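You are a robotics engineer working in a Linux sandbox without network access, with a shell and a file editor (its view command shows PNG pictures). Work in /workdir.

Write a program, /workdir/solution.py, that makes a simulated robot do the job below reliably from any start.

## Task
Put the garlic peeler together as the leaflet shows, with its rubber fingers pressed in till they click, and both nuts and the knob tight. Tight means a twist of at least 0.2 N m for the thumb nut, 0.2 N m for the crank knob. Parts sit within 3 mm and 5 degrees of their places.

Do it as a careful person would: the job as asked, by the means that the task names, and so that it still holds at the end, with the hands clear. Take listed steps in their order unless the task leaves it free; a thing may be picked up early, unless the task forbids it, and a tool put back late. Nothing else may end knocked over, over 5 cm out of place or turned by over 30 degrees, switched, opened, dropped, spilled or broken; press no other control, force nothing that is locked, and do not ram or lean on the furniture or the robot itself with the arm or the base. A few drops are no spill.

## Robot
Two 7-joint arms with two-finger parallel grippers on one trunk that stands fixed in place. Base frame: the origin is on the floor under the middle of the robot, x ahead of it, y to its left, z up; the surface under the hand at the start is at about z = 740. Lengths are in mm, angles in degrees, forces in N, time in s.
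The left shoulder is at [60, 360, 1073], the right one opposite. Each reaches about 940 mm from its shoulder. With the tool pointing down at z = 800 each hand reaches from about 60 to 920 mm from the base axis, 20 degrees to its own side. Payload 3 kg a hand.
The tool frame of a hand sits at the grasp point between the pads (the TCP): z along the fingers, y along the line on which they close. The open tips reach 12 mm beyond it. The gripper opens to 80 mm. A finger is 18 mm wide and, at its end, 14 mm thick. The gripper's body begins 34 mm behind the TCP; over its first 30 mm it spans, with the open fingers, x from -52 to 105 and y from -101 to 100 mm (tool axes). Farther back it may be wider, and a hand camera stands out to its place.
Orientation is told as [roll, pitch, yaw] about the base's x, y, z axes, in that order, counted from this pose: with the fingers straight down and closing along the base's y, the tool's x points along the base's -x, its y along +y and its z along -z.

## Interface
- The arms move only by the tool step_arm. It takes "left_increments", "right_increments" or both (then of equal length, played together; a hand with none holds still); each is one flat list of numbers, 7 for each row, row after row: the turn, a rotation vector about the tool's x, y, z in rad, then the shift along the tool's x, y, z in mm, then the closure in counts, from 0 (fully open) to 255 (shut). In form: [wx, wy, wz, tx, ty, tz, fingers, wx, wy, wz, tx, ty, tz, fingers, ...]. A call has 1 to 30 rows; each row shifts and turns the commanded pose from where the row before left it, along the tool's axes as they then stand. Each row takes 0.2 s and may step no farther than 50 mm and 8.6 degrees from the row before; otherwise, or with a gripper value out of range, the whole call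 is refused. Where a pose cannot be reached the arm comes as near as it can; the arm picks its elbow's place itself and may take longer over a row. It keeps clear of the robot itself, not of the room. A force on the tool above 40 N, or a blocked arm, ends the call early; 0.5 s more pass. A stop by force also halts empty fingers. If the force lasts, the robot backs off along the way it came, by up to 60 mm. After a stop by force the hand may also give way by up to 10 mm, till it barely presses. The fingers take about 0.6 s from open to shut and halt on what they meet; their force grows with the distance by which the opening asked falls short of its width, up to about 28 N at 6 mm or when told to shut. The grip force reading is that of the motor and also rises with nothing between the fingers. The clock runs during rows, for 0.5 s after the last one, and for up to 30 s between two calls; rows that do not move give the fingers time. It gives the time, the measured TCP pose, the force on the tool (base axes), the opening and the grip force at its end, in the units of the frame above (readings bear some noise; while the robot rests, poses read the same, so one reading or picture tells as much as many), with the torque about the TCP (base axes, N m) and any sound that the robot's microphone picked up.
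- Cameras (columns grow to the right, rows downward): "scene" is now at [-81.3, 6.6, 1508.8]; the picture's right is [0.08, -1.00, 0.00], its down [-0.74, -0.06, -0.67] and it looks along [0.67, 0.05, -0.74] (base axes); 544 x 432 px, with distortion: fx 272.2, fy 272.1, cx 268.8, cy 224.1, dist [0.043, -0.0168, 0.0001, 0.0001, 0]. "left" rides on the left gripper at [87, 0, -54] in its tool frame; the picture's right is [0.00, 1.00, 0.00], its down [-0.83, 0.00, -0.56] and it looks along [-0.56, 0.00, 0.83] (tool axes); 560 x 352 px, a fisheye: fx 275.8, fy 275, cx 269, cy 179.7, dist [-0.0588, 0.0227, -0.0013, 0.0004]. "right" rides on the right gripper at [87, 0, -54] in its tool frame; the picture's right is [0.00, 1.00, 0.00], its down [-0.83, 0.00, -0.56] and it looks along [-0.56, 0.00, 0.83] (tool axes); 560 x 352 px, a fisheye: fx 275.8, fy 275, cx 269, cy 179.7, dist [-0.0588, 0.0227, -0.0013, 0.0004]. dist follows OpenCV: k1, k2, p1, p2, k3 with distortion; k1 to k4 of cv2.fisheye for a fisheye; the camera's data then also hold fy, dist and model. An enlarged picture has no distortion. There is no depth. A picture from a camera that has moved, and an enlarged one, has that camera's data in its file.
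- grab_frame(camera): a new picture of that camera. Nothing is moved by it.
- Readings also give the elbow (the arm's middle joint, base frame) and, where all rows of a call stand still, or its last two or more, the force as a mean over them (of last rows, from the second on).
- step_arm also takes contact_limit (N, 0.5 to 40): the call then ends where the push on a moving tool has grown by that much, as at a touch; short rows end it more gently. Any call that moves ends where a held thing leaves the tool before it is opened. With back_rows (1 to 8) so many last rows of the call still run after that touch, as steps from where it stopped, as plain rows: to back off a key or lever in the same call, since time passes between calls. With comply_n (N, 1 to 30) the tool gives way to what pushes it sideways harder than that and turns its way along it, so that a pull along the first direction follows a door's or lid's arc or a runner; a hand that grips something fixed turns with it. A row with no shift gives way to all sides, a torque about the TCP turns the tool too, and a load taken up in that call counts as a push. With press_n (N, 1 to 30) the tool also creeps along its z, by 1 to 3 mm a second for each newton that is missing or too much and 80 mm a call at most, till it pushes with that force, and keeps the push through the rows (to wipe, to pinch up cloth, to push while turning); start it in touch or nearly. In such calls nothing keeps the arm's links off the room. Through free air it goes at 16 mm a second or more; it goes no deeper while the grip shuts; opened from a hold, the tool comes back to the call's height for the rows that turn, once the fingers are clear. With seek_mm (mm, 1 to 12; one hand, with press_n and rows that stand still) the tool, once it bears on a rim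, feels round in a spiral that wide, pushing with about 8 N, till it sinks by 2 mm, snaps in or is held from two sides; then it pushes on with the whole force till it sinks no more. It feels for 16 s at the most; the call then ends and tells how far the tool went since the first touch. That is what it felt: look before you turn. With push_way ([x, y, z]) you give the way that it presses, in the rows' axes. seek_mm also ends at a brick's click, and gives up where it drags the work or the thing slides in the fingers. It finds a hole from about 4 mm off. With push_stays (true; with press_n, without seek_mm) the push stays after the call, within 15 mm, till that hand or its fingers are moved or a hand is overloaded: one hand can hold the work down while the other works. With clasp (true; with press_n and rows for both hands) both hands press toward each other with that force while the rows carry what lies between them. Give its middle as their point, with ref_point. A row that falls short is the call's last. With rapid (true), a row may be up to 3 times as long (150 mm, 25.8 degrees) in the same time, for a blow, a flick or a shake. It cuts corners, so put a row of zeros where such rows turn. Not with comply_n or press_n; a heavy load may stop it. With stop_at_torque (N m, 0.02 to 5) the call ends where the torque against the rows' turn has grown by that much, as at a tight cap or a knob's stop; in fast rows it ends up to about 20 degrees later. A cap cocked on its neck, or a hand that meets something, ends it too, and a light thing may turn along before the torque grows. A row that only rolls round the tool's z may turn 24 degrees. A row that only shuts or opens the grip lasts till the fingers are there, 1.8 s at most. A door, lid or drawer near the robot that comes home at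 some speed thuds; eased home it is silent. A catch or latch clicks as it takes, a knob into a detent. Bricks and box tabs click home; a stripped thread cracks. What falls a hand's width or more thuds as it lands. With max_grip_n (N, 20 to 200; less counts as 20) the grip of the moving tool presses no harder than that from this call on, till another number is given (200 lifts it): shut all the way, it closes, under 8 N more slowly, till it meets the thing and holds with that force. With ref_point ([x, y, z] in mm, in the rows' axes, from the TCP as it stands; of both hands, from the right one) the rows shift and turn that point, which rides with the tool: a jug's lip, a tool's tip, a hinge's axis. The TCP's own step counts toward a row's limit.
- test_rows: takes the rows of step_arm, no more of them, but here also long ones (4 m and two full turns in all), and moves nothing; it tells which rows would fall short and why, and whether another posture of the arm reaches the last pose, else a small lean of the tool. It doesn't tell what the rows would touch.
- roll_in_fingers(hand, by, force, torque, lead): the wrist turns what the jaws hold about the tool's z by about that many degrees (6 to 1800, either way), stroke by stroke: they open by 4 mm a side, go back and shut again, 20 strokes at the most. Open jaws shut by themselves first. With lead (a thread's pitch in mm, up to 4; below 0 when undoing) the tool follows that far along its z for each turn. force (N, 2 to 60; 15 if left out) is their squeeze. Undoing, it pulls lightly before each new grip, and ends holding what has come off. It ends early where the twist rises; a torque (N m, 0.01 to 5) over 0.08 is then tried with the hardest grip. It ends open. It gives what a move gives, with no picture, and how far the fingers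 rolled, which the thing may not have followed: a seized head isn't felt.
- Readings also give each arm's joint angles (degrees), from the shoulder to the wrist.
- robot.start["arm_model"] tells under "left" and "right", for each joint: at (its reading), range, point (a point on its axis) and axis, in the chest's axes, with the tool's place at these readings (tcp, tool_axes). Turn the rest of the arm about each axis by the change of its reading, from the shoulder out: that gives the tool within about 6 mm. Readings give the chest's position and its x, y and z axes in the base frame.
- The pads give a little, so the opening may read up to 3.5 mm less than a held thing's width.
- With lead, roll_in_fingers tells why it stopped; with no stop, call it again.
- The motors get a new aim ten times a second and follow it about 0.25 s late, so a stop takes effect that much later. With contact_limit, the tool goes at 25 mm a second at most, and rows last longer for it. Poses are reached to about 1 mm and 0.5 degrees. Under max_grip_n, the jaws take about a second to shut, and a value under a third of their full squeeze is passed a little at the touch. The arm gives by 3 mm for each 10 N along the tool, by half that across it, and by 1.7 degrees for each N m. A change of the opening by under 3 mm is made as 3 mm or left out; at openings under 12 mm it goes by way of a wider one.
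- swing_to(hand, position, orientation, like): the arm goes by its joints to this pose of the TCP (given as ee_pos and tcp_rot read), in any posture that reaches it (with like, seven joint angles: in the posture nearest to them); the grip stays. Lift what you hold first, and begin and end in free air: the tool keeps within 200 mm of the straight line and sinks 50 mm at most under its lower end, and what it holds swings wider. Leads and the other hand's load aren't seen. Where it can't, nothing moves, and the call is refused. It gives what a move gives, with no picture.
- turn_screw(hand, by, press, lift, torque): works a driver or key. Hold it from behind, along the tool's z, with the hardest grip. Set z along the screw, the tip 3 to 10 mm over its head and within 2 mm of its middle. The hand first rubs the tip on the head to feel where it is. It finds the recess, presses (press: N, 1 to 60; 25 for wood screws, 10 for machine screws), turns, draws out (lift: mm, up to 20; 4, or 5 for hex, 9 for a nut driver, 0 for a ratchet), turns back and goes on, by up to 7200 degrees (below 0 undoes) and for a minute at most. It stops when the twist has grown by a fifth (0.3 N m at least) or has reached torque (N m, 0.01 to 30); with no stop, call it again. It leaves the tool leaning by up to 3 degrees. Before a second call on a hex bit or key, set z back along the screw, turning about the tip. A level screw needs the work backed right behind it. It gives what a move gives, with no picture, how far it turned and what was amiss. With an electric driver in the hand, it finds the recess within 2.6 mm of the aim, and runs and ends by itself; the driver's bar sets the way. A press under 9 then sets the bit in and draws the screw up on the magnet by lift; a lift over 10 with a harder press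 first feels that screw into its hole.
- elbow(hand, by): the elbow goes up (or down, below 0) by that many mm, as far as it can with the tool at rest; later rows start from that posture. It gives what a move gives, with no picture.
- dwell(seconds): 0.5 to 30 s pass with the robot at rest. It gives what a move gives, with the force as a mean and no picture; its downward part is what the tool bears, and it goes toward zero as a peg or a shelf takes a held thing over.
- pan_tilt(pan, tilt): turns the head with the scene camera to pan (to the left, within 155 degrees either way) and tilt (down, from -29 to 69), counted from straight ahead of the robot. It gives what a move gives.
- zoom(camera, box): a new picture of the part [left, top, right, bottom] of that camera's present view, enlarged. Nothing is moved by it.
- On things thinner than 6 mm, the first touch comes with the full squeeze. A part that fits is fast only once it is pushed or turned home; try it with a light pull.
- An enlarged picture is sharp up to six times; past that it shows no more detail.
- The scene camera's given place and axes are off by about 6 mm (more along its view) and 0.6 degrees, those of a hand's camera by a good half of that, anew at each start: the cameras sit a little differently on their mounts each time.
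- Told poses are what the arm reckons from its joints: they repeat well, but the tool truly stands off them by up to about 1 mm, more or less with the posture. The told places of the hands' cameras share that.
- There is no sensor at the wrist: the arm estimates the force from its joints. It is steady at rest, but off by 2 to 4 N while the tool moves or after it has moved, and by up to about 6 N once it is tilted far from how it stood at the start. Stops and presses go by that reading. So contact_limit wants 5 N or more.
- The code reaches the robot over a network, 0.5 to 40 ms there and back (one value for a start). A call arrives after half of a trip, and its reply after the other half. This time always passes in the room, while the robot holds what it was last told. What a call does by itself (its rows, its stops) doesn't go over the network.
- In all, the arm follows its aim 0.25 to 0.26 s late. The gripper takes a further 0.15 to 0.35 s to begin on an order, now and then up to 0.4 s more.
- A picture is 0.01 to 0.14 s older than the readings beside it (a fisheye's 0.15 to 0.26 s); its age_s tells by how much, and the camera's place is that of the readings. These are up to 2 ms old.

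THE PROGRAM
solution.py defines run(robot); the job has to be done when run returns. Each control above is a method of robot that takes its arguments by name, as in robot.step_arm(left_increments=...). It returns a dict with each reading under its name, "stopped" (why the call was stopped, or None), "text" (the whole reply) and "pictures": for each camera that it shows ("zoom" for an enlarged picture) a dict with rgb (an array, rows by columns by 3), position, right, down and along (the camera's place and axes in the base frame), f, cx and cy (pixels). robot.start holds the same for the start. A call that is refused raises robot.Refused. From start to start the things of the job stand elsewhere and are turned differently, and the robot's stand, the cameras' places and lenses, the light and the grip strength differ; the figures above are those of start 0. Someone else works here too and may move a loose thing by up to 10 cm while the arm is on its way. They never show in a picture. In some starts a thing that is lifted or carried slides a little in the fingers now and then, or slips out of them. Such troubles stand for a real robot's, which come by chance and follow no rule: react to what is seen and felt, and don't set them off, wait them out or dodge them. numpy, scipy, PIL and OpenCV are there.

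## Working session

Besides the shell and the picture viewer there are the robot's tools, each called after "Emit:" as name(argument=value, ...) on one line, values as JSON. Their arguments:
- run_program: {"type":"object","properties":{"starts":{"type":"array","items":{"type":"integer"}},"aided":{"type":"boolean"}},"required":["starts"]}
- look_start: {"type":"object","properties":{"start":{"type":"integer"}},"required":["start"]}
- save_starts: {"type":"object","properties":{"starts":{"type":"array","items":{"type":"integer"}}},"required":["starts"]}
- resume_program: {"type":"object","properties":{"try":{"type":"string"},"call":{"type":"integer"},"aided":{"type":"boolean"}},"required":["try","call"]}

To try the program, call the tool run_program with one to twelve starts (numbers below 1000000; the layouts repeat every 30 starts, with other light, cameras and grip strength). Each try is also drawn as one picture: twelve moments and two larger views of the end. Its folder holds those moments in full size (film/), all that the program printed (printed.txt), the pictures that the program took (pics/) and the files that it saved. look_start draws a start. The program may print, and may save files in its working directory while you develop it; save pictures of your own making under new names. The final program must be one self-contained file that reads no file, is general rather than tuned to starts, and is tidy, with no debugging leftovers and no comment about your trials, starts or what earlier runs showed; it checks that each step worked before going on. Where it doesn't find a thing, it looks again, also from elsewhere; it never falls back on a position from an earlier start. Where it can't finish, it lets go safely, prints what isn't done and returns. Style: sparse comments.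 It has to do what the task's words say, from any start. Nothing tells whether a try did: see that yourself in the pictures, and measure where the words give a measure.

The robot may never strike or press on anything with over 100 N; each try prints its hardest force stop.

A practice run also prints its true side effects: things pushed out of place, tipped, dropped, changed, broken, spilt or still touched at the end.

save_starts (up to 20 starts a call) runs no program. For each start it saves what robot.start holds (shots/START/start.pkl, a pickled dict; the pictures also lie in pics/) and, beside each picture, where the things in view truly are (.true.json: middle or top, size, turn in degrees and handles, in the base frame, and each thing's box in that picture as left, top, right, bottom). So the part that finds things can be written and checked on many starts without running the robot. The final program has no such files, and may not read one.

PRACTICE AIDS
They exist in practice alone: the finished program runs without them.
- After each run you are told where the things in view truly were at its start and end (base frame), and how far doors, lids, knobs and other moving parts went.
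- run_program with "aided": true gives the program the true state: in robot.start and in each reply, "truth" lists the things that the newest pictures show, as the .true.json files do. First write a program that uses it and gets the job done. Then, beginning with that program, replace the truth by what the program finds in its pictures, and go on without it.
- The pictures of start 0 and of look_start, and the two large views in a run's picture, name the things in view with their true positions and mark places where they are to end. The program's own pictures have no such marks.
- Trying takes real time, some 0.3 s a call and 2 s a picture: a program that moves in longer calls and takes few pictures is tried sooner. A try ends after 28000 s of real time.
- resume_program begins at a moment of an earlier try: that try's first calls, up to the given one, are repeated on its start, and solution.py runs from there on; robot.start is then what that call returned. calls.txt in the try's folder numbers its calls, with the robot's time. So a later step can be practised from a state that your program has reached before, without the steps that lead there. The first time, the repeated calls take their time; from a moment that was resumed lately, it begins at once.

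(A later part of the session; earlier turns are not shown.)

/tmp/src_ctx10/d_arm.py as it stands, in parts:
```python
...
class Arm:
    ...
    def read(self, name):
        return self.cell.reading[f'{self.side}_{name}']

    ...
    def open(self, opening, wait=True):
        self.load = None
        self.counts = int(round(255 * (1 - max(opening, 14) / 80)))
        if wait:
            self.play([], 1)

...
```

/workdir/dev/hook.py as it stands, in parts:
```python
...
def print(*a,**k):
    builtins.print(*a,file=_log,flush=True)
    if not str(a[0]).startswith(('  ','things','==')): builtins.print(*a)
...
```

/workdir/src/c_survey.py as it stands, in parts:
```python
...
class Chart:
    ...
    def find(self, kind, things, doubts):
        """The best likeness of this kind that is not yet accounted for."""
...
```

```bash
cd /workdir; cat src/a_shapes.py src/b_vision.py
```

```text
"""Puts the garlic peeler together in the order of its leaflet.

Lengths are in mm and angles in degrees; poses are 4 x 4 matrices in the base frame.
"""
from collections import defaultdict, namedtuple
from contextlib import suppress
from itertools import product

import cv2
import numpy as np
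from scipy.optimize import least_squares
from scipy.spatial import ConvexHull

TABLE = 740.0
UP = np.array([0.0, 0.0, 1.0])
inv = np.linalg.inv
norm = np.linalg.norm


class Trouble(Exception):
    """A step did not work out."""


class Stuck(Trouble):
    """There is no way to move a thing as matters stand."""


class Lost(Trouble):
    """A thing is not where it was."""

    def __init__(self, thing, what):
        super().__init__(f'the {thing.kind} {what}')
        self.thing = thing


# ---------------------------------------------------------------- geometry

def shift(x=0.0, y=0.0, z=0.0):
    T = np.eye(4)
    T[:3, 3] = x, y, z
    return T


def spin(vector):
    T = np.eye(4)
    T[:3, :3] = cv2.Rodrigues(np.radians(np.array(vector, float)))[0]
    return T


def rotation_vector(T):
    return cv2.Rodrigues(T[:3, :3].copy())[0].ravel()


def turn(axis, angle):
    return spin(np.eye(3)['xyz'.index(axis)] * angle)


def flat(x, y, z, yaw=0.0):
    return shift(x, y, z) @ turn('z', yaw)


def apply(T, points):
    return np.asarray(points, float) @ T[:3, :3].T + T[:3, 3]


def bearing(v):
    return np.degrees(np.arctan2(v[1], v[0]))


def wrap(angle, period=360.0):
    return (angle + period / 2) % period - period / 2


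def lean(T):
    return np.degrees(np.arccos(np.clip(T[2, 2], -1, 1)))


def angle_between(A, B):
    return np.degrees(norm(rotation_vector(inv(A) @ B)))


def ring(r, z, x=0.0, y=0.0):
    a = np.linspace(0, 2 * np.pi, 12 * int(np.clip(2 + r / 5, 2, 8)), endpoint=False)
    return np.column_stack([x + r * np.cos(a), y + r * np.sin(a), np.full(len(a), z)])


def rosette(outer, inner, z):
    a = np.radians(np.arange(0, 360, 5))
    r = inner + (outer - inner) * (1 + np.cos(6 * a)) / 2
    return np.column_stack([r * np.cos(a), r * np.sin(a), np.full(len(a), z)])


def star(profile):
    """A six-lobed body as three convex solids, one for each pair of lobes."""
    outlines = [rosette(*row) for row in profile]
    pair = np.r_[-3:4, 33:40]
    return [np.vstack([outline[pair + k] for outline in outlines]) for k in (0, 12, 24)]


def hexagon(across, z):
    a = np.radians(60 * np.arange(6))
    r = across / np.sqrt(3)
    return np.column_stack([r * np.cos(a), r * np.sin(a), np.full(6, z)])


def oblong(hx, hy, z, cut=0.01):
    corner = [(hx, hy - cut), (hx - cut, hy), (cut - hx, hy), (-hx, hy - cut)]
    return np.array([(s * x, s * y, z) for s in (1, -1) for x, y in corner])


def ridges(across, low, high):
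    return list(np.stack([hexagon(across, low), hexagon(across, high)], 1))


def stack(*outlines):
    return [np.vstack(pair) for pair in zip(outlines, outlines[1:])]


def lathe(profile, x=0.0):
    return stack(*[ring(r, z, x) for r, z in profile])


def sides(outline):
    return np.stack([outline, np.roll(outline, -1, 0)], 1)


class Shape:
    """What a camera sees of a thing: convex solids for its outline, and sharp edges."""

    def __init__(self, solids=(), edges=(), period=0):
        self.solids = list(solids)
        self.edges = np.concatenate([sides(e) if len(e) > 2 else [e] for e in edges] + [np.zeros((0, 2, 3))])
        self.points = np.vstack(self.solids + list(edges))
        self.centre = (self.points.min(0) + self.points.max(0)) / 2
        self.radius = norm(self.points - self.centre, axis=1).max()
        self.period = period
        self.faces = [ConvexHull(solid).equations for solid in self.solids if np.ptp(solid[:, 2]) > 0]

    def hides(self, points, eye):
        rays = (eye - points) / norm(eye - points, axis=1)[:, None]
        hidden = np.zeros(len(points), bool)
        for faces in self.faces:
            toward = rays @ faces[:, :3].T + 1e-12
            t = -(points @ faces[:, :3].T + faces[:, 3] + 0.05) / toward
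            hidden |= np.where(toward < 0, t, 0).max(1).clip(0) < np.where(toward > 0, t, np.inf).min(1)
        return hidden


# ---------------------------------------------------------------- the parts

POST = 98.0
HANDLE = 65.6
SHAFT_HOLE = 62.0
ROTOR_HOLES = [41.0 * np.array([np.cos(a), np.sin(a)]) for a in np.radians(60 * np.arange(6))]
BLOCK_HOLES = [(x, y) for x in (-70, -30, 10) for y in (-22, 22)]
STUD = [(4, 104), (4, 114.5), (3, 116)]
CRANK_SIDE = [(-12.5, 6.7), (-6.6, 12.6), (6.6, 12.6), (68.2, 8.6), (76, 3.1)]
CRANK_PLATE = np.array([(x, y, 11.8) for x, y in CRANK_SIDE] + [(x, -y, 11.8) for x, y in CRANK_SIDE[::-1]])
LOBED = star([(14.5, 12.5, 5.8), (14.5, 12.5, 14.7), (13, 11.2, 16)]) + lathe([(13, 4.4), (12.5, 14.7), (11.2, 16)])
CAP = lathe([(10.3, 16), (10.3, 17.4), (9.1, 18.5)])
COLLAR = lathe([(8, 0), (8, 5)])
RIBS = [(r, z + dz) for z in (14, 20, 26, 32) for r, dz in ((6.1, -2), (7.05, 0), (6.1, 2))]

SHAPES = {
    'base': Shape(sum((lathe([(8, 60), (8, 92), (4, 92)] + STUD, x) for x in (-POST, POST)), []),
                  [oblong(115, 65, 14)] + [ring(r, z, x) for x in (-POST, POST)
                                           for r, z in ((8, 92), (3, 116))], 180),
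    'boss': Shape([], [ring(14, 22), ring(11, 25), ring(3.25, 42)]),
    'stud': Shape(lathe(STUD), [ring(3, 116)]),
    'bearing': Shape([], [ring(10.35, 10)]),
    'pan': Shape([], [ring(77, 22), ring(75.8, 22), ring(14.3, 2.5)]),
    'rotor': Shape([], [ring(61, 10), ring(13.9, 34.6), hexagon(12.6, 34.6)]
                   + [ring(4.22, 10, *h) for h in ROTOR_HOLES], 60),
    'finger': Shape(lathe([(2.8, 0), (4, 2), (4, 8), (7.9, 8), (7.9, 11), (6.1, 11)] + RIBS
                          + [(5.8, 38), (3.8, 40)])),
    'shaft': Shape(stack(hexagon(12, 2), hexagon(12, 14)) + lathe([(7, 14), (7, 64)])
                   + stack(hexagon(11, 64), hexagon(11, 74.3), hexagon(8.6, 75.5))
                   + lathe([(4, 75.5), (4, 86.2), (3, 87.5)]),
                   [ring(7, 64), hexagon(11, 64), hexagon(11, 74.3), hexagon(8.6, 75.5), ring(3, 87.5)]
                   + ridges(11, 64, 74.3) + ridges(12, 2, 14), 60),
    'drum': Shape([], [ring(69.5, 72.5), ring(64.8, 72.5)]),
    'bar': Shape([], [oblong(113.3, 18.7, 10, 3), ring(10.35, 10)]
                 + [ring(4.22, 10, x) for x in (-POST, POST)], 180),
    'nut': Shape(LOBED, [rosette(13, 11.2, 16), rosette(4.3, 3.75, 16)], 60),
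    'bush': Shape(lathe([(9.3, 0.5), (10, 1.5), (10, 10), (14, 10), (14, 18)]), [ring(14, 18), ring(8.27, 18)]),
    'crank': Shape(lathe([(9.8, 18.2), (11.3, 38.2), (9, 46.4)], HANDLE) + stack(CRANK_PLATE - 11.5 * UP, CRANK_PLATE),
                   [hexagon(12.6, 12), ring(9, 46.4, HANDLE)] + [CRANK_PLATE[[k - 1, k]] for k in (-1, 0, 1)], 360),
    'knob': Shape(LOBED + CAP, [rosette(13, 11.2, 16), ring(9.1, 18.5)], 60),
    'block': Shape([], [oblong(90, 40, 20, 2.5)] + [ring(4.4, 20, *h) for h in BLOCK_HOLES], 360),
}
TOPPLED_SHAPES = {
    'nut': Shape(LOBED + COLLAR, [rosette(4.3, 3.75, 16), ring(4.1, 0)], 60),
    'knob': Shape(LOBED + COLLAR + CAP + lathe([(9.1, 18.5), (6, 19.5), (2, 20)]), [ring(4.1, 0)], 60),
}


def shape_of(kind, pose):
    return TOPPLED_SHAPES[kind] if kind in TOPPLED_SHAPES and lean(pose) > 25 else SHAPES.get(kind)


def box(hx, hy, low, high, x=0.0):
    return x, hx, hy, 0.0, 0.0, low, high


def rod(r, low, high, x=0.0, bore=0.0):
    return x, 0.0, 0.0, bore, r, low, high


BODIES = {
    'base': [box(115, 65, 0, 14), rod(14, 14, 25), rod(5, 25, 42)]
            + [rod(r, low, high, x) for x in (-POST, POST) for r, low, high in ((8, 14, 92), (4, 92, 116))],
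    'pan': [rod(70, 0, 2.5), rod(74, 2.5, 11, bore=68), rod(77, 11, 22, bore=71)],
    'rotor': [rod(61, 0, 10), rod(14, 10, 35)],
    'finger': [rod(4, 0, 8), rod(7.5, 8, 40)],
    'shaft': [rod(7, 0, 75), rod(4, 75, 88)],
    'drum': [rod(69.5, 0, 72.5, bore=64.8)],
    'bar': [box(113.5, 19, 0, 10)],
    'rails': [box(5, 28, 0, 18, x) for x in (-56, 56)] + [box(56, 5, 0, 8)],
    'nut': [rod(14, 0, 16)],
    'bush': [rod(10, 0, 10), rod(14, 10, 18)],
    'crank': [box(44, 12.6, 0, 12, 32), rod(11.5, 12, 48, HANDLE)],
    'knob': [rod(14, 0, 19)],
    'block': [box(90, 40, 0, 20)],
    'leaflet': [box(20, 240, 0, 305, 20)],
}


class Thing:
    """A part or an obstacle where it was last seen."""

    def __init__(self, kind, pose):
        self.kind = kind
        self.body = np.array(BODIES[kind], float)
        self.fitted = self.seen = False
        self.riders = []
        self.solids = []
        cloud = []
        for x, hx, hy, bore, r, low, high in self.body:
            outlines = [ring(r, z, x) if r else oblong(hx, hy, z) + (x, 0, 0) for z in (low, high)]
            self.solids += [] if bore else stack(*outlines)
            cloud += [a + t * (b - a) for a, b in sides(outlines[0]) for t in np.arange(0, 1, 8 / norm(b - a))]
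            cloud += list(outlines[1])
            grid = np.mgrid[-hx - r:hx + r:9, -hy - r:hy + r:9].reshape(2, -1).T
            cloud += [(x + u, v, 0) for u, v in grid if not low and corner_distance(abs(u) - hx, abs(v) - hy) < r - 3]
        self.cloud = np.array(cloud)
        self.radius = norm(self.cloud, axis=1).max()
        self.pose = self.origin = pose

    @property
    def pose(self):
        return self._pose

    @pose.setter
    def pose(self, T):
        cloud = apply(T, self.cloud)
        self.shape = shape_of(self.kind, T)
        self._pose, self.bounds = T, np.array([cloud.min(0) - 1, cloud.max(0) + 1])

    @property
    def place(self):
        return self.pose[:3, 3]

    def move(self, pose):
        for rider in self.riders:
            rider.move(pose @ inv(self.pose) @ rider.pose)
        self.pose = pose

    def distance(self, points):
        px, py, pz = apply(inv(self.pose), points).T[..., None]
        x, hx, hy, bore, r, low, high = self.body.T
        across = np.maximum(corner_distance(np.abs(px - x) - hx, np.abs(py) - hy) - r, bore - np.hypot(px - x, py))
        return corner_distance(across, np.maximum(low - pz, pz - high)).min(1)


def corner_distance(a, b):
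    return np.hypot(np.maximum(a, 0), np.maximum(b, 0)) + np.minimum(np.maximum(a, b), 0)


LYING = shift(z=20) @ turn('y', -92.2)
SAGGING = shift(14) @ turn('y', 5.5) @ shift(-14)
# how a part may lie after a fall, and the round section by which it is picked up then: a point on its axis, its width
LOBED_STANCES = [turn('x', 180)] + [turn('x', a) @ turn('z', b) for a in (90, 38) for b in (0, 30)]
TUMBLES = {
    'shaft': ([turn('y', 90) @ turn('z', a) for a in (0, 30)], (0, 0, 24), 14),
    'nut': (LOBED_STANCES, (0, 0, 14), 27),
    'knob': (LOBED_STANCES, (0, 0, 15), 27),
    'bush': ([turn('x', 90), turn('x', 68), turn('x', 180)], (0, 0, 17), 28),
    'crank': ([turn('x', 90), turn('x', -90), turn('y', 152)], (HANDLE, 0, 36), 22),
}


def resting(kind, x, y, yaw):
    """The pose of a thing as it lies on the table."""
    if kind in ('finger', 'shaft'):
        return flat(x, y, TABLE + 7.4, yaw) @ inv(LYING) @ shift(z=-24 * (kind == 'shaft'))
    return flat(x, y, TABLE, yaw)


def set_down(thing, T):
    """The thing, turned like T, on the table over the origin."""
    cloud = apply(T, thing.cloud)
    return shift(*-(cloud.min(0) + cloud.max(0))[:2] / 2, TABLE - cloud[:, 2].min()) @ T


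def toppled(thing):
    return thing.kind in TUMBLES and lean(thing.pose) > 45


# ---------------------------------------------------------------- seeing

def hull_depth(hull, uv):
    """How far pixels lie inside a convex outline."""
    d = np.roll(hull, -1, 0) - hull
    d = d / np.maximum(norm(d, axis=1), 1e-9)[:, None]
    gap = uv[:, None] - hull
    return (d[:, 0] * gap[..., 1] - d[:, 1] * gap[..., 0]).min(1)


def camera_pose(picture):
    T = shift(*picture['position'])
    T[:3, :3] = np.column_stack([picture[k] for k in ('right', 'down', 'along')])
    return T


class Camera:
    def __init__(self, name):
        self.name = name
        self.mount = np.eye(4)


class View:
    """One undistorted picture. `blind` solids hide all they cover, `screens` what lies behind and below."""

    def __init__(self, picture, camera, blind=(), screens=()):
        self.rgb = np.asarray(picture['rgb'])
        self.camera = camera
        self.told = camera_pose(picture)
        self.f = picture['f']
        self.centre = np.array([picture['cx'], picture['cy']])
        self.image = cv2.GaussianBlur(self.rgb.astype(np.float32), (0, 0), 1.0)
        self.blind = [self.cover(solid) for solid in blind]
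        self.screens = [self.cover(solid) for solid in screens]
        self.screens = [cover for cover in self.screens if self.shows(cover[0])]

    @property
    def pose(self):
        return self.told @ self.camera.mount

    def project(self, points, pose=None):
        v = apply(inv(self.pose if pose is None else pose), points)
        return self.f * v[..., :2] / np.maximum(v[..., 2:], 1.0) + self.centre

    def scale(self, point):
        return self.f / max(apply(inv(self.pose), point)[2], 20.0)

    def inside(self, uv, margin=2):
        h, w = self.rgb.shape[:2]
        return ((uv >= margin) & (uv <= (w - 1 - margin, h - 1 - margin))).all(-1)

    def hull(self, points):
        uv = self.project(points)
        k = cv2.convexHull(uv.astype(np.float32), returnPoints=False)[:, 0]
        return points[k], uv[k]

    def shows(self, hull):
        return (hull.max(0) > 0).all() and (hull.min(0) < self.rgb.shape[1::-1]).all()

    def cover(self, solid):
        depth = apply(inv(self.pose), solid)[:, 2]
        if depth.max() < 20:
            return np.full((3, 2), -99.0), 0.0, 0.0, 0.0
        return self.hull(solid)[1], -0.8 * self.scale(solid.mean(0)), depth.min(), solid[:, 2].max()

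    def unhidden(self, points, uv):
        keep = self.inside(uv, 4)
        depth = apply(inv(self.pose), points)[:, 2]
        for hull, margin, _, _ in self.blind:
            keep &= hull_depth(hull, uv) < margin
        for hull, margin, near, top in self.screens:
            behind = keep & (depth > near) & (points[:, 2] < top - 2)
            keep[behind] = hull_depth(hull, uv[behind]) < margin
        return keep

    def outline(self, shape, T, count):
        """Points along the edges that should show, with their pixels and normals."""
        hulls = [self.hull(apply(T, s)) for s in shape.solids]
        lines = np.concatenate([apply(T, shape.edges)] + [sides(h) for h, _ in hulls])
        ends = self.project(lines)
        way = ends[:, 1] - ends[:, 0]
        length = norm(way, axis=1) + 1e-9
        total = np.cumsum(length)
        at = np.linspace(0, total[-1], 6 * count, endpoint=False)
        k = np.searchsorted(total, at, side='right')
        part = ((at - total[k] + length[k]) / length[k])[:, None]
        points = lines[k, 0] + part * (lines[k, 1] - lines[k, 0])
        uv = self.project(points)
        keep = self.unhidden(points, uv)
        test = keep & (k < len(shape.edges))
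        keep[test] = ~shape.hides(apply(inv(T), points[test]), apply(inv(T), self.pose[:3, 3]))
        for _, hull in hulls:
            test = keep & (k >= len(shape.edges))
            keep[test] = hull_depth(hull, uv[test]) < 0.05
        keep = np.flatnonzero(keep)
        keep = keep[::max(1, len(keep) // count)]
        normal = way[k, ::-1] * (1, -1) / length[k, None]
        return points[keep], uv[keep], normal[keep]

    def edge_offsets(self, uv, normal, reach):
        """Distance to the best edge along each normal, and whether there is one."""
        s = np.arange(-reach - 1.5, reach + 1.6, 0.5)
        profile = 0.0
        for side in (-2, 0, 2):
            q = (uv + side * normal[:, ::-1] * (1, -1))[:, None] + s[:, None] * normal[:, None]
            profile = profile + cv2.remap(self.image, q.astype(np.float32), None, cv2.INTER_CUBIC,
                                          borderMode=cv2.BORDER_REPLICATE) / 3
        g = norm(profile[:, 4:] - profile[:, :-4], axis=2)
        s = s[3:-3]
        peak = (g[:, 1:-1] >= g[:, :-2]) & (g[:, 1:-1] >= g[:, 2:])
        k = np.argmax(peak * np.sqrt(g[:, 1:-1]) * np.exp(-0.5 * (s / reach) ** 2), 1)
        i = np.arange(len(k))
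        a, b, c = g[i, k], g[i, k + 1], g[i, k + 2]
        fine = np.clip(0.25 * (a - c) / np.minimum(a - 2 * b + c, -1e-6), -0.5, 0.5)
        return s[k] + fine, peak[i, k] & (b > 2.0 + 0.02 * profile.mean((1, 2)))

    def edge_field(self, blur):
        """Edge direction as a doubled angle, weighted by how clear the edge is."""
        image = np.log(cv2.GaussianBlur(self.image, (0, 0), max(0.5, blur / 2)) + 20)
        gx, gy = cv2.Sobel(image, -1, 1, 0), cv2.Sobel(image, -1, 0, 1)
        xx, yy, xy = (cv2.GaussianBlur((u * v).sum(2), (0, 0), max(0.5, blur * 0.7))
                      for u, v in ((gx, gx), (gy, gy), (gx, gy)))
        power = xx + yy + 8 * np.median(xx + yy)
        return np.pad(np.dstack([(xx - yy) / power, 2 * xy / power]), ((1, 1), (1, 1), (0, 0)))


def nudge(frame, x):
    return frame @ shift(*x[:3]) @ spin(x[3:]) @ inv(frame)


def search(view, shape, T, frame, span, sweep):
    """Best match within +-span along the frame's x and y and +-sweep about its z."""
    scale = view.scale(apply(T, shape.centre))
    step = max(0.6, shape.radius / 55, span / 22, 1.2 / scale)
    field = view.edge_field(step * scale * 0.6)
    grid = step * np.arange(-np.ceil(span / step), np.ceil(span / step) + 1)
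    grid = np.stack(np.meshgrid(grid, grid), -1).reshape(-1, 2)
    arm = norm(apply(inv(frame) @ T, shape.points)[:, :2], axis=1).max()
    best = (-np.inf, T)
    for a in np.linspace(-sweep, sweep, 2 * int(np.radians(sweep) * arm / (1.6 * step)) + 1):
        a = a if sweep * arm > 92 * step else 0.0
        U = nudge(frame, [0, 0, 0, 0, 0, a]) @ T
        points, uv, n = view.outline(shape, U, 110)
        if len(uv) < 20:
            continue
        J = np.stack([view.project(points + frame[:3, i]) - uv for i in (0, 1)])
        q = (uv + np.tensordot(grid, J, 1) + 1.5).astype(int)
        e = field[q[..., 1].clip(0, len(field) - 1), q[..., 0].clip(0, field.shape[1] - 1)]
        score = (e[..., 0] * (n[:, 0] ** 2 - n[:, 1] ** 2) + 2 * e[..., 1] * n[:, 0] * n[:, 1]).mean(1)
        k = np.argmax(score)
        if score[k] > best[0]:
            best = (score[k], nudge(frame, [*grid[k], 0, 0, 0, 0]) @ U)
    return best[1], step


def refine(views, shape, T, frame, slack, reach):
    """Fits the pose to the edges; slack is the freedom along and about the frame's axes."""
    x = np.zeros(6)
    prior = np.diag(1 / np.square(slack))
    share = 0.0
    for fraction in (1, 1, 0.6, 0.35, 0.2, 0, 0):
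        rows, gaps, shown = [], [], 0
        U = nudge(frame, x) @ T
        for view in views:
            points, uv, n = view.outline(shape, U, 260)
            if len(uv) < 20:
                continue
            scale = view.scale(points.mean(0))
            within = max(2.0, 0.25 * scale, fraction * reach * scale)
            gap, ok = view.edge_offsets(uv, n, within)
            J = [((view.project(apply(nudge(frame, d), points)) - uv) * n).sum(1) / 0.01
                 for d in 0.01 * np.eye(6)]
            rows.append(np.transpose(J)[ok] / (0.3 * within))
            gaps.append(gap[ok] / (0.3 * within))
            shown += len(uv)
        if not shown:
            return T, 0.0
        J, gap, dx = np.vstack(rows), np.concatenate(gaps), np.zeros(6)
        for _ in range(6):
            weighted = J.T / (1 + np.square(gap - J @ dx)) * 0.1
            dx = np.linalg.solve(weighted @ J + prior, weighted @ gap - prior @ x)
        x += dx
        share = np.sum(np.abs(gap - J @ dx) < 1.6) / shown
    return nudge(frame, x) @ T, share


def locate(view, shape, T, span, sweep, slack, frame=None):
    """Pose near T and the share of the thing's edges that were found there."""
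    frame = shift(*apply(T, shape.centre)) if frame is None else frame
    U, step = search(view, shape, T, frame, span, sweep)
    return refine([view], shape, U, frame, slack, 2 * step)


def best_of(fits, enough=1.0):
    """The fit with the largest share; one that is good enough ends the search."""
    best = (None, -np.inf)
    for fit in fits:
        best = fit if fit[1] > best[1] else best
        if best[1] >= enough:
            break
    return best


def calibrate(camera, sightings, known=None):
    """Finds the mount's error from poses seen: of one resting thing, or of things with known poses."""
    seen = [(view, shape.points[::4], view.project(apply(T, shape.points[::4])),
             view.scale(T[:3, 3])) for view, shape, T in sightings]
    first = sightings[0][2]
    spread = (4, 4, 6, 0.5, 0.5, 0.5, 30, 30, 0.4, 10)

    def pose(x):
        return flat(first[0, 3] + x[6], first[1, 3] + x[7], TABLE + x[8], bearing(first[:, 0]) + x[9])

    def misfit(x):
        mount = shift(*x[:3]) @ spin(x[3:6])
        gaps = [((view.project(apply(T, points), view.told @ mount) - uv) / scale).ravel() * 8 / np.sqrt(len(uv))
                for (view, points, uv, scale), T in zip(seen, known or [pose(x)] * len(seen))]
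        return np.concatenate(gaps + [x / spread])

    found = least_squares(misfit, np.zeros(10))
    camera.mount = shift(*found.x[:3]) @ spin(found.x[3:6])
    return norm(found.fun[:-10]) / np.sqrt(len(seen)) / 8, pose(found.x)
```

```bash
cd /workdir; cat src/d_arm.py; cat dev/hook.py; cat dev/ex.py
```

```text
# ---------------------------------------------------------------- moving

def facing(yaw, pitch=0.0, roll=0.0):
    return turn('z', yaw) @ turn('y', pitch) @ turn('x', roll) @ np.diag([-1.0, 1.0, -1.0, 1.0])


def crust(low, high, step):
    axes = [np.linspace(a, b, int((b - a) / step) + 2) for a, b in zip(low, high)]
    grid = np.stack(np.meshgrid(*axes), -1).reshape(-1, 3)
    return grid[((grid == low) | (grid == high)).any(1)]


PALM = np.vstack([crust((-22, -101, -64), (22, 101, -34), 7), crust((-32, -101, -100), (32, 101, -64), 9),
                  crust((-53, -19, -88), (-22, 19, -42), 7), crust((22, -24, -90), (105, 24, -34), 7),
                  crust((-50, -95, -160), (50, 95, -100), 14), crust((-60, -60, -300), (60, 60, -160), 25)])
PALM_IN_VIEW = oblong(200, 100, 50) + (0, 137, 0)
AT_EASE = [-35, -32, -23, 143, -12, 67, -20]
JAW = np.vstack([crust((-9, 0, -8), (9, 14, 12), 4), crust((-10.5, 0, -34), (10.5, 24, -12), 5)])


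def jaws(opening):
    return [(JAW + (0, opening / 2, 0)) * (1, side, 1) for side in (1, -1)]


class Cell:
    """The robot and what is known of the table before it."""

    def __init__(self, robot):
        self.robot = robot
        self.reading = robot.start
        self.things = []
        self.strayed = set()
        self.doubts = defaultdict(list)
        self.snapped = False
        self.luck = np.random.default_rng(0)
        self.scene = Camera('scene')
        self.head = np.array(robot.start['pictures']['scene']['position'])
        self.arms = [Arm(self, 'left'), Arm(self, 'right')]

    def call(self, control, **arguments):
        self.reading = getattr(self.robot, control)(**arguments)
        self.snapped |= 'snap' in self.reading['text'].partition('heard:')[2]
        return self.reading

    def zoom(self, camera, low, high):
        reply = self.robot.zoom(camera=camera.name, box=[float(v) for v in (*low, *high)])
        return reply['pictures']['zoom']

    def all(self, kind):
        return [thing for thing in self.things if thing.kind == kind]

    def gap(self, points, ignore=()):
        """The distance from the points to the nearest thing, up to 30."""
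        gap = 30.0
        low, high = points.min(0), points.max(0)
        for thing in self.things:
            first, last = thing.bounds + [[-max(gap, 0)], [max(gap, 0)]]
            if thing not in ignore and (low < last).all() and (high > first).all():
                near = points[((points > first) & (points < last)).all(1)]
                gap = min(gap, thing.distance(near).min()) if len(near) else gap
        return gap

    def clearance(self, tool, opening, ignore=()):
        palm, tips = apply(tool, PALM), apply(tool, np.vstack(jaws(opening)))
        if tips[:, 2].min() < TABLE - 1:
            return -1.0
        return min(self.gap(palm, ignore) - 2, palm[:, 2].min() - TABLE, self.gap(tips, ignore))


class Arm:
    def __init__(self, cell, side):
        self.cell, self.side = cell, side
        self.sign = 1 if side == 'left' else -1
        start = cell.robot.start
        model = start['arm_model'][side]
        self.lens = start['pictures'][side]
        self.camera = Camera(side)
        self.eyes = [inv(self.pose) @ camera_pose(self.lens)]
        self.zero, self.limits, self.axes = (np.array(model[k], float) for k in ('at', 'range', 'axis'))
        self.pivots = np.array(model['point']) + start['chest position']
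        self.home = self.aim = self.pose
        self.counts = 0
        self.load = self.hold = None
        self.girth = 0.0
        self.parked = False
        self.shunned = []

    def read(self, name):
        return self.cell.reading[f'{self.side}_{name}']

    @property
    def pose(self):
        roll, pitch, yaw = self.read('tcp_rot')
        return shift(*self.read('ee_pos')) @ facing(yaw, pitch, roll)

    @property
    def width(self):
        return self.read('grip_width')

    @property
    def other(self):
        return self.cell.arms[self.side == 'left']

    @property
    def eye(self):
        return np.mean(self.eyes, 0)

    def coordinates(self, T):
        """Radius and azimuth from the shoulder, height, tilt, and the wrist's twist from mid-range."""
        x, y, _ = T[:3, 3] - self.pivots[0]
        axis = np.cross(T[:3, 2], UP)
        tilt = axis / max(norm(axis), 1e-9) * (180 - lean(T))
        azimuth = bearing((x, y))
        twist = wrap(bearing(-(spin(-tilt) @ T)[:3, 0]) - azimuth + 45 * self.sign)
        return np.array([np.hypot(x, y), azimuth, T[2, 3], tilt[0], tilt[1], twist])

    def from_coordinates(self, c):
        x, y, _ = self.pivots[0] + turn('z', c[1])[:3, 0] * c[0]
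        return shift(x, y, c[2]) @ spin([c[3], c[4], 0]) @ facing(c[5] + c[1] - 45 * self.sign)

    def chain(self, q):
        """The tool's pose, the joints' axes and points on them."""
        links = np.array([spin(vector) for vector in self.axes * (q - self.zero)[:, None]])
        links[:, :3, 3] = self.pivots - np.einsum('kij,kj->ki', links[:, :3, :3], self.pivots)
        for k in range(1, 7):
            links[k] = links[k - 1] @ links[k]
        axes, pivots = np.einsum('kij,nkj->nki', links[:, :3, :3], np.array([self.axes, self.pivots]))
        return links[6] @ self.home, axes, pivots + links[:, :3, 3]

    def strain(self, goal):
        """How near its limits the arm is in a pose: 0 at ease, infinite out of reach."""
        radius, azimuth, _, _, _, twist = self.coordinates(goal)
        across = max(0, -self.sign * azimuth - 57) / 10
        if abs(twist) > 155 or across > 1 or norm(apply(goal, (0, 0, -207)) - self.pivots[0]) > 815:
            return np.inf
        failures = sum(norm(T[:3, 3] - goal[:3, 3]) < gap and angle_between(T, goal) < angle
                       for T, gap, angle in self.shunned)
        strain = 0.2 * (twist / 150) ** 2 + across ** 2 + 1.5 * failures
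        q = np.array([-self.sign * azimuth, (radius - 520) / 6, 0, 200 - radius / 6, 0, 55, self.sign * twist - 45])
        weights = np.array([1, 1, 0.1, 1, 1, 1, 1])
        for _ in range(16):
            T, axes, pivots = self.chain(q)
            error = np.concatenate([goal[:3, 3] - T[:3, 3], 200 * rotation_vector(goal @ inv(T))])
            if norm(error) < 1:
                room = np.abs(self.limits.T - q).min(0) - (0, 0, 0, 30, 0, 0, 0) * np.array(q[3] < 90)
                return strain + np.sum(np.square(np.maximum(0, 1 - room / 35)))
            J = np.vstack([np.cross(axes, T[:3, 3] - pivots).T, 200 * axes.T])
            step = np.degrees(weights * (J.T @ np.linalg.solve(J * weights @ J.T + 30 * np.eye(6), error)))
            q = np.clip(q + step / max(1, np.abs(step).max() / 25), self.limits[:, 0] + 5, self.limits[:, 1] - 5)
        return np.inf

    def play(self, poses, rest=0, **options):
        """Runs through the poses; tells whether it got to the end."""
        self.parked = False
        poses = list(poses)
        poses += [poses[-1] if poses else self.aim] * rest
        for k in range(0, len(poses), 30):
            rows = []
            for T in poses[k:k + 30]:
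                step, self.aim = inv(self.aim) @ T, T
                rows += [*rotation_vector(step), *step[:3, 3], self.counts]
            reply = self.cell.call('step_arm', **{self.side + '_increments': [float(v) for v in rows]}, **options)
            if reply['stopped']:
                self.aim = self.pose
            self.check_load()
            if reply['stopped']:
                return False
        return True

    def check_load(self):
        if self.load:
            self.load.pose = self.pose @ self.hold
            if self.width < 0.3 * self.girth - 1.5 or 'left the tool' in (self.cell.reading['stopped'] or ''):
                thing, self.load = self.load, None
                raise Lost(thing, 'slipped out of the fingers')

    def arc(self, start, goal, stride):
        a, b = self.coordinates(start), self.coordinates(goal)
        d = b - a
        length = np.hypot(norm(d[[0, 2]]), np.radians(d[1]) * max(a[0], b[0]))
        count = int(max(length / stride, np.hypot(norm(d[3:5]), d[1] + d[5]) / 7.5)) + 1
        return [self.from_coordinates(a + d * (k + 1) / count) for k in range(count)]

    def slide(self, way, stride=20.0, rest=2, **options):
        count = int(norm(way) / stride) + 1
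        return self.play([shift(*np.multiply(way, (k + 1) / count)) @ self.aim for k in range(count)], rest, **options)

    def glide(self, goal, stride=20.0, rest=3, **options):
        self.aim = self.pose
        return self.play(self.arc(self.aim, goal, stride), rest, **options)

    def withdraw(self, distance):
        self.slide(-self.pose[:3, 2] * 30, 8, 0)
        self.slide(-self.pose[:3, 2] * (distance - 30), 40, 0)

    def press(self, force):
        if self.slide((0, 0, -6 - force / 2), 1.5, contact_limit=force):
            self.slide(self.pose[:3, 3] - self.aim[:3, 3])

    def seek(self, force):
        self.play([], 3, press_n=force, seek_mm=3, push_way=[float(v) for v in -self.pose[2, :3]])
        self.aim = self.pose

    def stir(self, middle, size):
        """Moves the load in a ring about a pose, then turns it to and fro there."""
        moves = [shift(*point) for point in ring(size, 0)[::2]]
        moves += [turn('z', size * k / 4) for k in (0, 1, 2, 3, 3, 2, 1, 0, -1, -2, -3, -3, -2, -1, 0)]
        self.play([middle @ move @ inv(self.hold) for move in moves], 1)

    def sink(self, height):
        self.slide((0, 0, height - self.load.place[2]), 1.5, contact_limit=9)

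    def twist(self):
        """Gives what lies between the jaws a quarter turn with the whole grip; tells whether the torque ended it."""
        counts = self.counts
        self.shut()
        free = self.play([self.aim @ turn('z', a) for a in range(5, 91, 5)], 2, stop_at_torque=0.55)
        self.counts = counts
        self.play([], 1)
        return not free

    def trim(self, goal, point=(0, 0, 0)):
        """Works off what the joints' friction leaves of the way to the goal."""
        for limit in (0.35, 0.5, 0.7):
            error = apply(goal, point) - apply(self.pose, point)
            if norm(error[:2]) < limit and abs(error[2]) < 1.2:
                return
            self.slide(error * 0.8)

    def room(self, tool):
        ignore = [self.load] if self.load else []
        gap = self.cell.clearance(tool, self.width, ignore)
        if self.load:
            points = apply(tool @ self.hold, self.load.cloud)
            gap = min(gap, self.cell.gap(points, ignore), points[:, 2].min() - TABLE)
        return gap

    def travel(self, goal):
        """Goes to the goal by the lowest way that is clear."""
        if abs(self.read('joint angles')[2]) > 35:
            self.cell.call('elbow', hand=self.side, by=400)
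        start = self.aim = self.pose
        routes, detours = [[goal]], []
        for height in np.arange(min(start[2, 3], goal[2, 3]) + 10, 1130, 25):
            a, b = (shift(z=max(0, height - T[2, 3])) @ T for T in (start, goal))
            routes.append([a, b, goal])
            detours.append([a, shift(x=-100) @ a, shift(x=-100) @ b, b, goal])
        for route in routes[:12] + detours[4:]:
            legs = list(zip([start] + route, route))
            checked = legs if len(legs) == 1 else legs[1:-1]
            need = min(22 if self.load else 14, 0.7 * self.room(checked[0][0]), 0.7 * self.room(checked[-1][1]))
            if (need > 6 or len(legs) == 1) and all(self.room(T) > max(need, 3)
                                                    for a, b in checked for T in self.arc(a, b, 20)):
                break
        else:
            raise Trouble(f'the {self.side} arm has no clear way')
        path = []
        for a, b in legs:
            if norm(a - b) > 0.01:
                path += self.arc(a, b, 36 if self.load else 46) + [b]
        if self.load and len(path) > 2:
            path[-2:] = self.arc(path[-3], goal, 12)
        free = self.play(path, 3)
        for _ in range(3):
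            if norm(self.pose[:3, 3] - goal[:3, 3]) < 3 and angle_between(self.pose, goal) < 1.5:
                return
            free = free and self.glide(goal)
        self.shunned.append((goal, 60, 25))
        raise Trouble(f'the {self.side} arm ' + ('falls short' if free else 'was stopped on its way'))

    def park(self):
        if self.parked:
            return
        position, yaw = [250, 700 * self.sign, 1100], 30 * self.sign
        try:
            self.travel(shift(*position) @ facing(yaw))
        except Trouble:
            self.glide(shift(z=max(0, 1020 - self.pose[2, 3])) @ self.pose)
            if self.pose[2, 3] < 960:
                raise
            self.cell.call('swing_to', hand=self.side, position=position, orientation=[0, 0, yaw], like=AT_EASE)
            self.aim = self.pose
        self.parked = True

    def open(self, opening, wait=True):
        self.load = None
        self.counts = int(round(255 * (1 - max(opening, 14) / 80)))
        if wait:
            self.play([], 1)

    def shut(self):
        self.counts = 255
        self.play([], 1)
        self.play([], 2)
        self.girth = self.width

    def view(self, picture, tool, subject):
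        blind = [apply(tool, jaw) for jaw in jaws(self.width)] + [apply(tool @ self.eye, PALM_IN_VIEW)]
        if self.load and self.load is not subject:
            blind += [apply(tool @ self.hold, solid) for solid in self.load.solids]
        if not self.other.parked:
            blind += [apply(self.other.pose, jaw) for jaw in jaws(self.other.width)]
        screens = [apply(thing.pose, solid) for thing in self.cell.things for solid in thing.solids
                   if thing not in (subject, self.load) and thing.kind != 'leaflet' and subject is not self.load]
        return View(picture, self.camera, blind, screens)

    def preview(self, tool, subject):
        right, down, along, position = (tool @ self.eye)[:3].T
        picture = dict(rgb=np.zeros((70, 130, 3)), position=position, right=right, down=down, along=along,
                       f=44.0, cx=65.0, cy=35.0)
        return self.view(picture, tool, subject)

    def look(self, points, margin, subject):
        """An enlarged picture of the points."""
        lens = self.lens
        v = apply(inv(self.pose @ self.eye), points)
        r = np.maximum(norm(v[:, :2], axis=1), 1e-6)
        theta = np.minimum(np.arctan2(r, v[:, 2]), 1.3)
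        bent = theta * np.polyval([*lens['dist'][::-1], 1], theta ** 2)
        uv = (lens['cx'], lens['cy']) + lens['f'] * v[:, :2] * (bent / r)[:, None]
        size = np.array(lens['rgb'].shape[1::-1])
        uv = np.clip(uv, (50, 0), size - (50, 0))
        half = max(47, np.ptp(uv, axis=0).max() / 2 + margin * lens['f'] / norm(v, axis=1).mean())
        half = np.minimum(half, size / 2 - (50, 0))
        middle = np.clip((uv.min(0) + uv.max(0)) / 2, half, size - half)
        picture = self.cell.zoom(self.camera, middle - half, middle + half)
        self.eyes.append(inv(self.pose) @ camera_pose(picture))
        tool = camera_pose(picture) @ inv(self.eye)
        return self.view(picture, tool, subject), tool


# ======== DEV HOOKS
import os, pickle, json, time, traceback
from scipy.spatial.transform import Rotation
np.set_printoptions(suppress=True, linewidth=160, precision=2)
class _D: n=0; k=0; t0=time.time(); job=None; truth=None; keys=0; known={}; sv=0
def _desc(T): return '%s yaw %.1f lean %.1f'%(T[:3,3].round(1),bearing(T[:,2] if 60<lean(T)<120 else T[:,0]),lean(T))
def _name(shape): return next((k for k,s in SHAPES.items() if s is shape),'?')
def _truth(tr):
    for t in (tr if isinstance(tr,list) else tr.get('things',[])):
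        p=np.array(t.get('centre') or t.get('top') or (0,0,0),float); n=t.get('name'); old=_D.known.setdefault(n,[])
        held=[a.load for a in _D.job.arms if a.load] if _D.job else []
        if not any(norm(p-q)<3 for q in old) and not any(norm(h.place-p)<70 for h in held):
            if _D.n>12: print('  TRUTH',{k:v for k,v in t.items() if k not in('box','handles','size')})
            old.append(p)
class _Robot:
    def __init__(s,r): s.r=r; s.start=r.start; s.Refused=r.Refused; _D.truth=r.start.get('truth')
    def __getattr__(s,name):
        def f(**a):
            out=getattr(s.r,name)(**a); _D.n+=1
            if out.get('truth'): _truth(out['truth'])
            if name=='roll_in_fingers' and not _D.keys: _D.keys=1; print('  keys',[k for k in out if 'left' not in k and 'right' not in k])
            if name in('zoom','grab_frame'): return out
            h=a.get('hand') or ('left' if 'left_increments' in a else 'right')
            extra=[l for l in out['text'].split('\n') if not l.startswith(('t:','left','right','chest','head pan','stops so far'))]
            opts={k:v for k,v in a.items() if 'increments' not in k}
            if VERBOSE or extra or out['stopped'] or (opts and name!='pan_tilt'):
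                if 'stop_at_torque' in a: extra.append('M%s'%out[h+'_moment'])
                e=(np.array(out[h+'_ee_pos'])-_D.job.arms[h=='right'].aim[:3,3]).round(1).tolist() if _D.job else ''
                print(('  #%d t%.0f %s %s %s p%s e%s F%s w%.1f %s %s'%(_D.n,out['t'],name.replace('step_arm',''),h[0],opts or '',out[h+'_ee_pos'],e,np.round(out[h+'_force']).astype(int).tolist(),out[h+'_grip_width'],np.round(out[h+'_joint angles']).astype(int).tolist() if VERBOSE and len(a.get(h+'_increments',''))>70 and not opts or name in('elbow','swing_to','roll_in_fingers') else '',' | '.join(extra))).replace(', ',' '))
            return out
        return f
def _save(view,shape,T,T0,label):
    im=np.clip(view.rgb*1.3,0,255).astype(np.uint8)
    for u in view.outline(shape,T,200)[1]: cv2.circle(im,(int(u[0]*8),int(u[1]*8)),8,(0,255,255),-1,cv2.LINE_AA,3)
    cv2.putText(im,label,(4,16),0,.55,(255,255,255),2); cv2.putText(im,label,(4,16),0,.55,(0,0,0),1)
    os.makedirs('o',exist_ok=True); cv2.imwrite('o/%03d.jpg'%_D.k,im[...,::-1])
_locate=locate
def locate(view,shape,T,span,sweep,slack,frame=None):
    U,share=_locate(view,shape,T,span,sweep,slack,frame)
    if view.camera.name!='scene':
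        _D.k+=1; F=shift(*apply(T,shape.centre)) if frame is None else frame
        d=inv(F)@U@inv(T)@F; who=traceback.extract_stack()[-2].name.strip('<>')
        if who=='genexpr': who='spot'
        _save(view,shape,U,T,'%d %s %s %s %.2f'%(_D.k,view.camera.name,who,_name(shape),share))
        st=dict(view.__dict__); st.pop('image'); st['camera']=(view.camera.name,view.camera.mount); st['rgb']=cv2.imencode('.png',view.rgb)[1]
        pickle.dump((st,_name(shape),T,span,sweep,slack,frame,U),open('o/%03d.pkl'%_D.k,'wb'))
        print('  [%d] %s %s %s share %.2f d%s r%s -> %s'%(_D.k,view.camera.name[0],who,_name(shape),share,d[:3,3].round(1),Rotation.from_matrix(d[:3,:3]).as_rotvec(degrees=True).round(1),_desc(U)))
    return U,share
_refine=refine
def refine(views,shape,T,frame,slack,reach):
    U,share=_refine(views,shape,T,frame,slack,reach)
    if len(views)>1: print('      both %.2f d%s -> %s'%(share,(inv(frame)@U@inv(T)@frame)[:3,3].round(1),_desc(U)))
    return U,share
_calibrate=calibrate
def calibrate(camera,sightings,known=None):
    r=_calibrate(camera,sightings,known); m=camera.mount
    print('  calib',camera.name,'misfit %.2f'%r[0],m[:3,3],Rotation.from_matrix(m[:3,:3]).as_rotvec(degrees=True),_desc(r[1])); return r
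def _dump(job,step):
    th=job.things
    st=dict(step=step,call=_D.n,things=[(t.kind,t.pose.tolist(),t.fitted,[th.index(r) for r in t.riders if r in th]) for t in th],seen=[t.seen for t in th],scene=job.scene.mount.tolist(),
        arms=[(a.camera.mount.tolist(),a.eye.tolist(),a.counts,a.parked,a.home.tolist()) for a in job.arms],table=cv2.convexHull(cv2.findNonZero(job.top.table)).tolist(),
        start={k:job.robot.start[k] for k in('arm_model','chest position')},lens=[{k:np.array(v).tolist() for k,v in a.lens.items() if k!='rgb'} for a in job.arms])
    json.dump(st,open('state%02d.json'%step,'w'))
def _load(robot,st):
    robot.start=dict(robot.start); robot.start.update(st['start'])
    robot.start['pictures']={s:dict(l,rgb=np.zeros((352,560,3),np.uint8)) for s,l in zip(('left','right'),st['lens'])}; robot.start['pictures']['scene']=dict(position=[-81,7,1509])
    job=Assembly(robot); _D.n=st['call']
    job.things=[Thing(k,np.array(p)) for k,p,f,r in st['things']]
    for t,(k,p,f,r) in zip(job.things,st['things']): t.fitted=f; t.riders=[job.things[i] for i in r]
    for t,v in zip(job.things,st.get('seen',[])): t.seen=v
    job.scene.mount=np.array(st['scene'])
    for a,(m,e,c,p,h) in zip(job.arms,st['arms']): a.camera.mount=np.array(m); a.eyes=[np.array(e)]*20; a.counts=c; a.parked=p; a.home=np.array(h)
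    job.top=Chart.__new__(Chart); job.top.table=np.zeros(Chart.SIZE[::-1],np.uint8); cv2.fillConvexPoly(job.top.table,np.array(st['table'],np.int32),1)
    return job
import builtins
_log=open('log.txt','w')
def print(*a,**k):
    builtins.print(*a,file=_log,flush=True)
    if not str(a[0]).startswith(('  ','things','==')): builtins.print(*a)
def _wrap(cls,name,say):
    f=getattr(cls,name)
    def g(self,*a,**k):
        r=f(self,*a,**k); m=say(self,r,*a)
        if m: print('  >',m)
        return r
    setattr(cls,name,g)
def _left(arm,goal): return 'left %s tilt %.1f F%s'%(((arm.pose@arm.hold)[:3,3]-goal[:3,3]).round(1),lean(arm.pose@arm.hold@inv(goal)),arm.read('force'))
_wrap(Workbench,'lower',lambda s,r,arm,goal,c:'lower '+_left(arm,goal))
_wrap(Assembly,'press_home',lambda s,r,arm:'pressed snap %s z %.1f F%s'%(s.snapped,arm.load.place[2]-TABLE-SEATS[arm.load.kind].height,arm.read('force')))
_wrap(Assembly,'tighten',lambda s,r,*a:'tighten %s'%r)
_wrap(Workbench,'grasp',lambda s,r,arm,th,grip,rise:'grasp %s %s w%.1f/%.1f cost %.1f gap %.1f'%(th.kind,th.origin[:3,3].round(),arm.width,grip.width,grip.cost,s.clearance(th.origin@grip.tool,grip.width+PLAY,[th])))
_wrap(Workbench,'put_down',lambda s,r,arm,goal:'put down at %s'%goal[:3,3].round())
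_wrap(Workbench,'look_around',lambda s,r:'things %s missing %s'%([(t.kind,t.place.round().astype(int).tolist()[:2]) for t in s.things if not t.fitted],s.missing()))
_sv=Workbench.scene_views
def _scene_views(self):
    vs=_sv(self); _D.sv+=1
    pickle.dump(dict(views=[dict(rgb=cv2.imencode('.png',v.rgb)[1],told=v.told,f=v.f,centre=v.centre) for v in vs],mount=self.scene.mount,things=[(t.kind,t.pose,t.fitted) for t in self.things]),open('survey%02d.pkl'%_D.sv,'wb'))
    return vs
Workbench.scene_views=_scene_views
def _traced(f):
    def g(*a):
        try: return f(*a)
        except Exception as e:
            print('  !!',repr(e),' < '.join('%s:%d'%(x.name,x.lineno) for x in traceback.extract_tb(e.__traceback__)[:0:-1])); raise
    return g
def run(robot):
    robot=_Robot(robot)
    try:
        if STATE: job=_D.job=_load(robot,STATE)
        else:
            job=_D.job=Assembly(robot); job.persist(_traced(job.get_bearings))
        for i in range(STATE['step'] if STATE else 0,LAST):
            _dump(job,i); _D.step=i; print('== step',i,STEPS[i],'call',_D.n,'t %.0f'%job.reading['t'],'real %.0f'%(time.time()-_D.t0))
            if i in globals().get('SURVEYS',()): job.scene_views()
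            job.persist(_traced(job.fit),STEPS[i])
        _dump(job,LAST); job.free_hands(); print('all done, real %.0f'%(time.time()-_D.t0))
    except Exception:
        print('step',getattr(_D,'step',-1),traceback.format_exc()[-500:])

_travel=Arm.travel
def _trav(self,goal):
    try: _travel(self,goal)
    except Trouble as e:
        print('  travel failed: goal',self.coordinates(goal).round(),'at',self.coordinates(self.pose).round(),'joints',self.read('joint angles'),'strain %.2f'%self.strain(goal)); raise
Arm.travel=_trav
import sys,pickle,time,glob,re; sys.path[:0]=['/workdir']
from mont import mont
exec(''.join(open(f).read() for f in sorted(glob.glob('/workdir/src/[a-f]_*.py'))))
np.set_printoptions(suppress=True,linewidth=150,precision=1)
def load(run,k):
    st,name,T,span,sweep,slack,frame,U=pickle.load(open('/workdir/runs/%s/o/%03d.pkl'%(run,k),'rb'))
    v=View.__new__(View); v.__dict__.update(st); v.camera=Camera(st['camera'][0]); v.camera.mount=st['camera'][1]
    v.rgb=cv2.imdecode(st['rgb'],1); v.image=cv2.GaussianBlur(v.rgb.astype(np.float32),(0,0),1.0)
    return v,name,T,span,sweep,slack,frame,U
def draw(v,shape,T,label,crop=True):
    im=np.clip(v.rgb*1.5,0,255).astype(np.uint8).copy()
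    for u in v.outline(shape,T,200)[1]: cv2.circle(im,(int(u[0]*8),int(u[1]*8)),7,(0,255,255),-1,cv2.LINE_AA,3)
    if crop:
        c=v.project(apply(T,shape.centre)[None])[0]; h=v.scale(apply(T,shape.centre))*shape.radius*1.35
        im=cv2.warpAffine(im,np.array([[125/h,0,125-125/h*c[0]],[0,125/h,125-125/h*c[1]]]),(250,250))
    cv2.putText(im,label,(3,14),0,.45,(255,255,255),1); return im
def groups(run):
    L=[re.match(r'  \[(\d+)\] . (\w+) (\w+) share ([\d.]+)',l) for l in open('/workdir/runs/%s/log.txt'%run)]; L=[m.groups() for m in L if m]
    out=[]
    for i,(k,who,kind,sh) in enumerate(L):
        if who=='examine' and L[i-1][1]!='examine':
            j=i
            while j<len(L) and L[j][1]=='examine': j+=1
            out.append((int(L[i-1][0]),kind,max(float(x[3]) for x in L[i:j])))
    return out
if __name__=='__main__':
    ims=[]; W=Workbench.__new__(Workbench); W.head=np.array([-81,7,1509.]); W.things=[]
    for run in sys.argv[2:]:
        for k,kind,old in groups(run):
            if kind not in sys.argv[1].split(','): continue
            v,name,T,*_=load(run,k); th=Thing(kind,T); t=time.time()
            U,share=W.examine(v,th); th.pose=U
            print(run[-7:],k,kind,'old %.2f new %.2f lean %.0f low %.1f  %.1fs'%(old,share,lean(U),th.bounds[0,2]+1,time.time()-t),flush=True)
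            if share<float(sys.argv[0] and __import__("os").environ.get("BELOW",2)): ims.append(draw(v,th.shape,U,'%s:%d %.2f l%.0f'%(run[9:],k,share,lean(U))))
    mont('/workdir/v/a.png',ims,6)
```

```bash
cd /workdir; cat > /tmp/ks.py <<'E'
import re,glob,os
for f in sorted(glob.glob('/workdir/runs/03[0-9]_*/log.txt')):
    s=open(f).read()
    i=s.find('== step 15')
    if i<0: continue
    L=re.findall(r'\[(\d+)\] (.) spot stud share ([\d.]+) d(\[.*?\])',s[i:])
    print(f.split('/')[-2],[(k,c,sh,re.sub(' +',' ',d)) for k,c,sh,d in L])
E
python /tmp/ks.py
```

```text
031_start1 [('165', 'l', '0.86', '[1.5 0.9 0.6]')]
031_start11 [('146', 'l', '0.91', '[ 0.9 -0.8 0.6]')]
031_start15 [('152', 'r', '0.87', '[-0.7 -0.9 1. ]')]
031_start18 [('150', 'l', '0.91', '[ 0.6 -0.5 0.3]')]
031_start19 [('156', 'r', '0.82', '[ 1.9 -2. 1.1]')]
031_start9 [('150', 'r', '0.88', '[ 0.3 -3. 0.8]')]
034_start15 [('143', 'r', '0.84', '[-0.5 -1.5 1.2]')]
034_start16 [('171', 'r', '0.76', '[-0.2 0.5 0.6]')]
034_start30 [('145', 'l', '0.93', '[ 0.3 -0.4 1.1]')]
034_start33 [('142', 'r', '0.79', '[1.2 0.4 1.1]')]
034_start35 [('136', 'l', '0.89', '[ 0.8 -0.1 0.6]')]
034_start36 [('147', 'l', '0.91', '[ 1.1 -1.1 -0.1]')]
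034_start37 [('156', 'l', '0.88', '[ 1.4 -0.3 0.6]')]
036_start39 [('177', 'r', '0.84', '[ 1.2 -0.1 0.2]')]
036_start40 [('153', 'l', '0.90', '[2. 0.5 0.1]')]
036_start41 [('147', 'r', '0.81', '[0.3 2.6 0.3]')]
036_start42 [('147', 'l', '0.85', '[-1.1 -0.6 0.6]')]
036_start44 [('178', 'r', '0.89', '[-2. 1.4 0.7]')]
036_start45 [('165', 'r', '0.26', '[-10.2 3.8 0.1]'), ('169', 'r', '0.32', '[-9.8 4.3 -0. ]'), ('173', 'r', '0.51', '[-4.6 -2.5 -0.3]'), ('176', 'r', '0.50', '[-0.6 -0.3 0.4]'), ('179', 'r', '0.30', '[-4.7 6.2 -0.3]'), ('183', 'r', '0.52', '[ 0.8 0.1 -0.2]'), ('186', 'r', '0.76', '[4.7 2.4 0.3]')]
036_start46 [('147', 'r', '1.00', '[-3. 0.5 -0.1]')]
036_start47 [('196', 'r', '0.78', '[-0.1 0.3 -0.1]')]
036_start48 [('187', 'r', '0.98', '[-1.5 0.3 -0.2]')]
```

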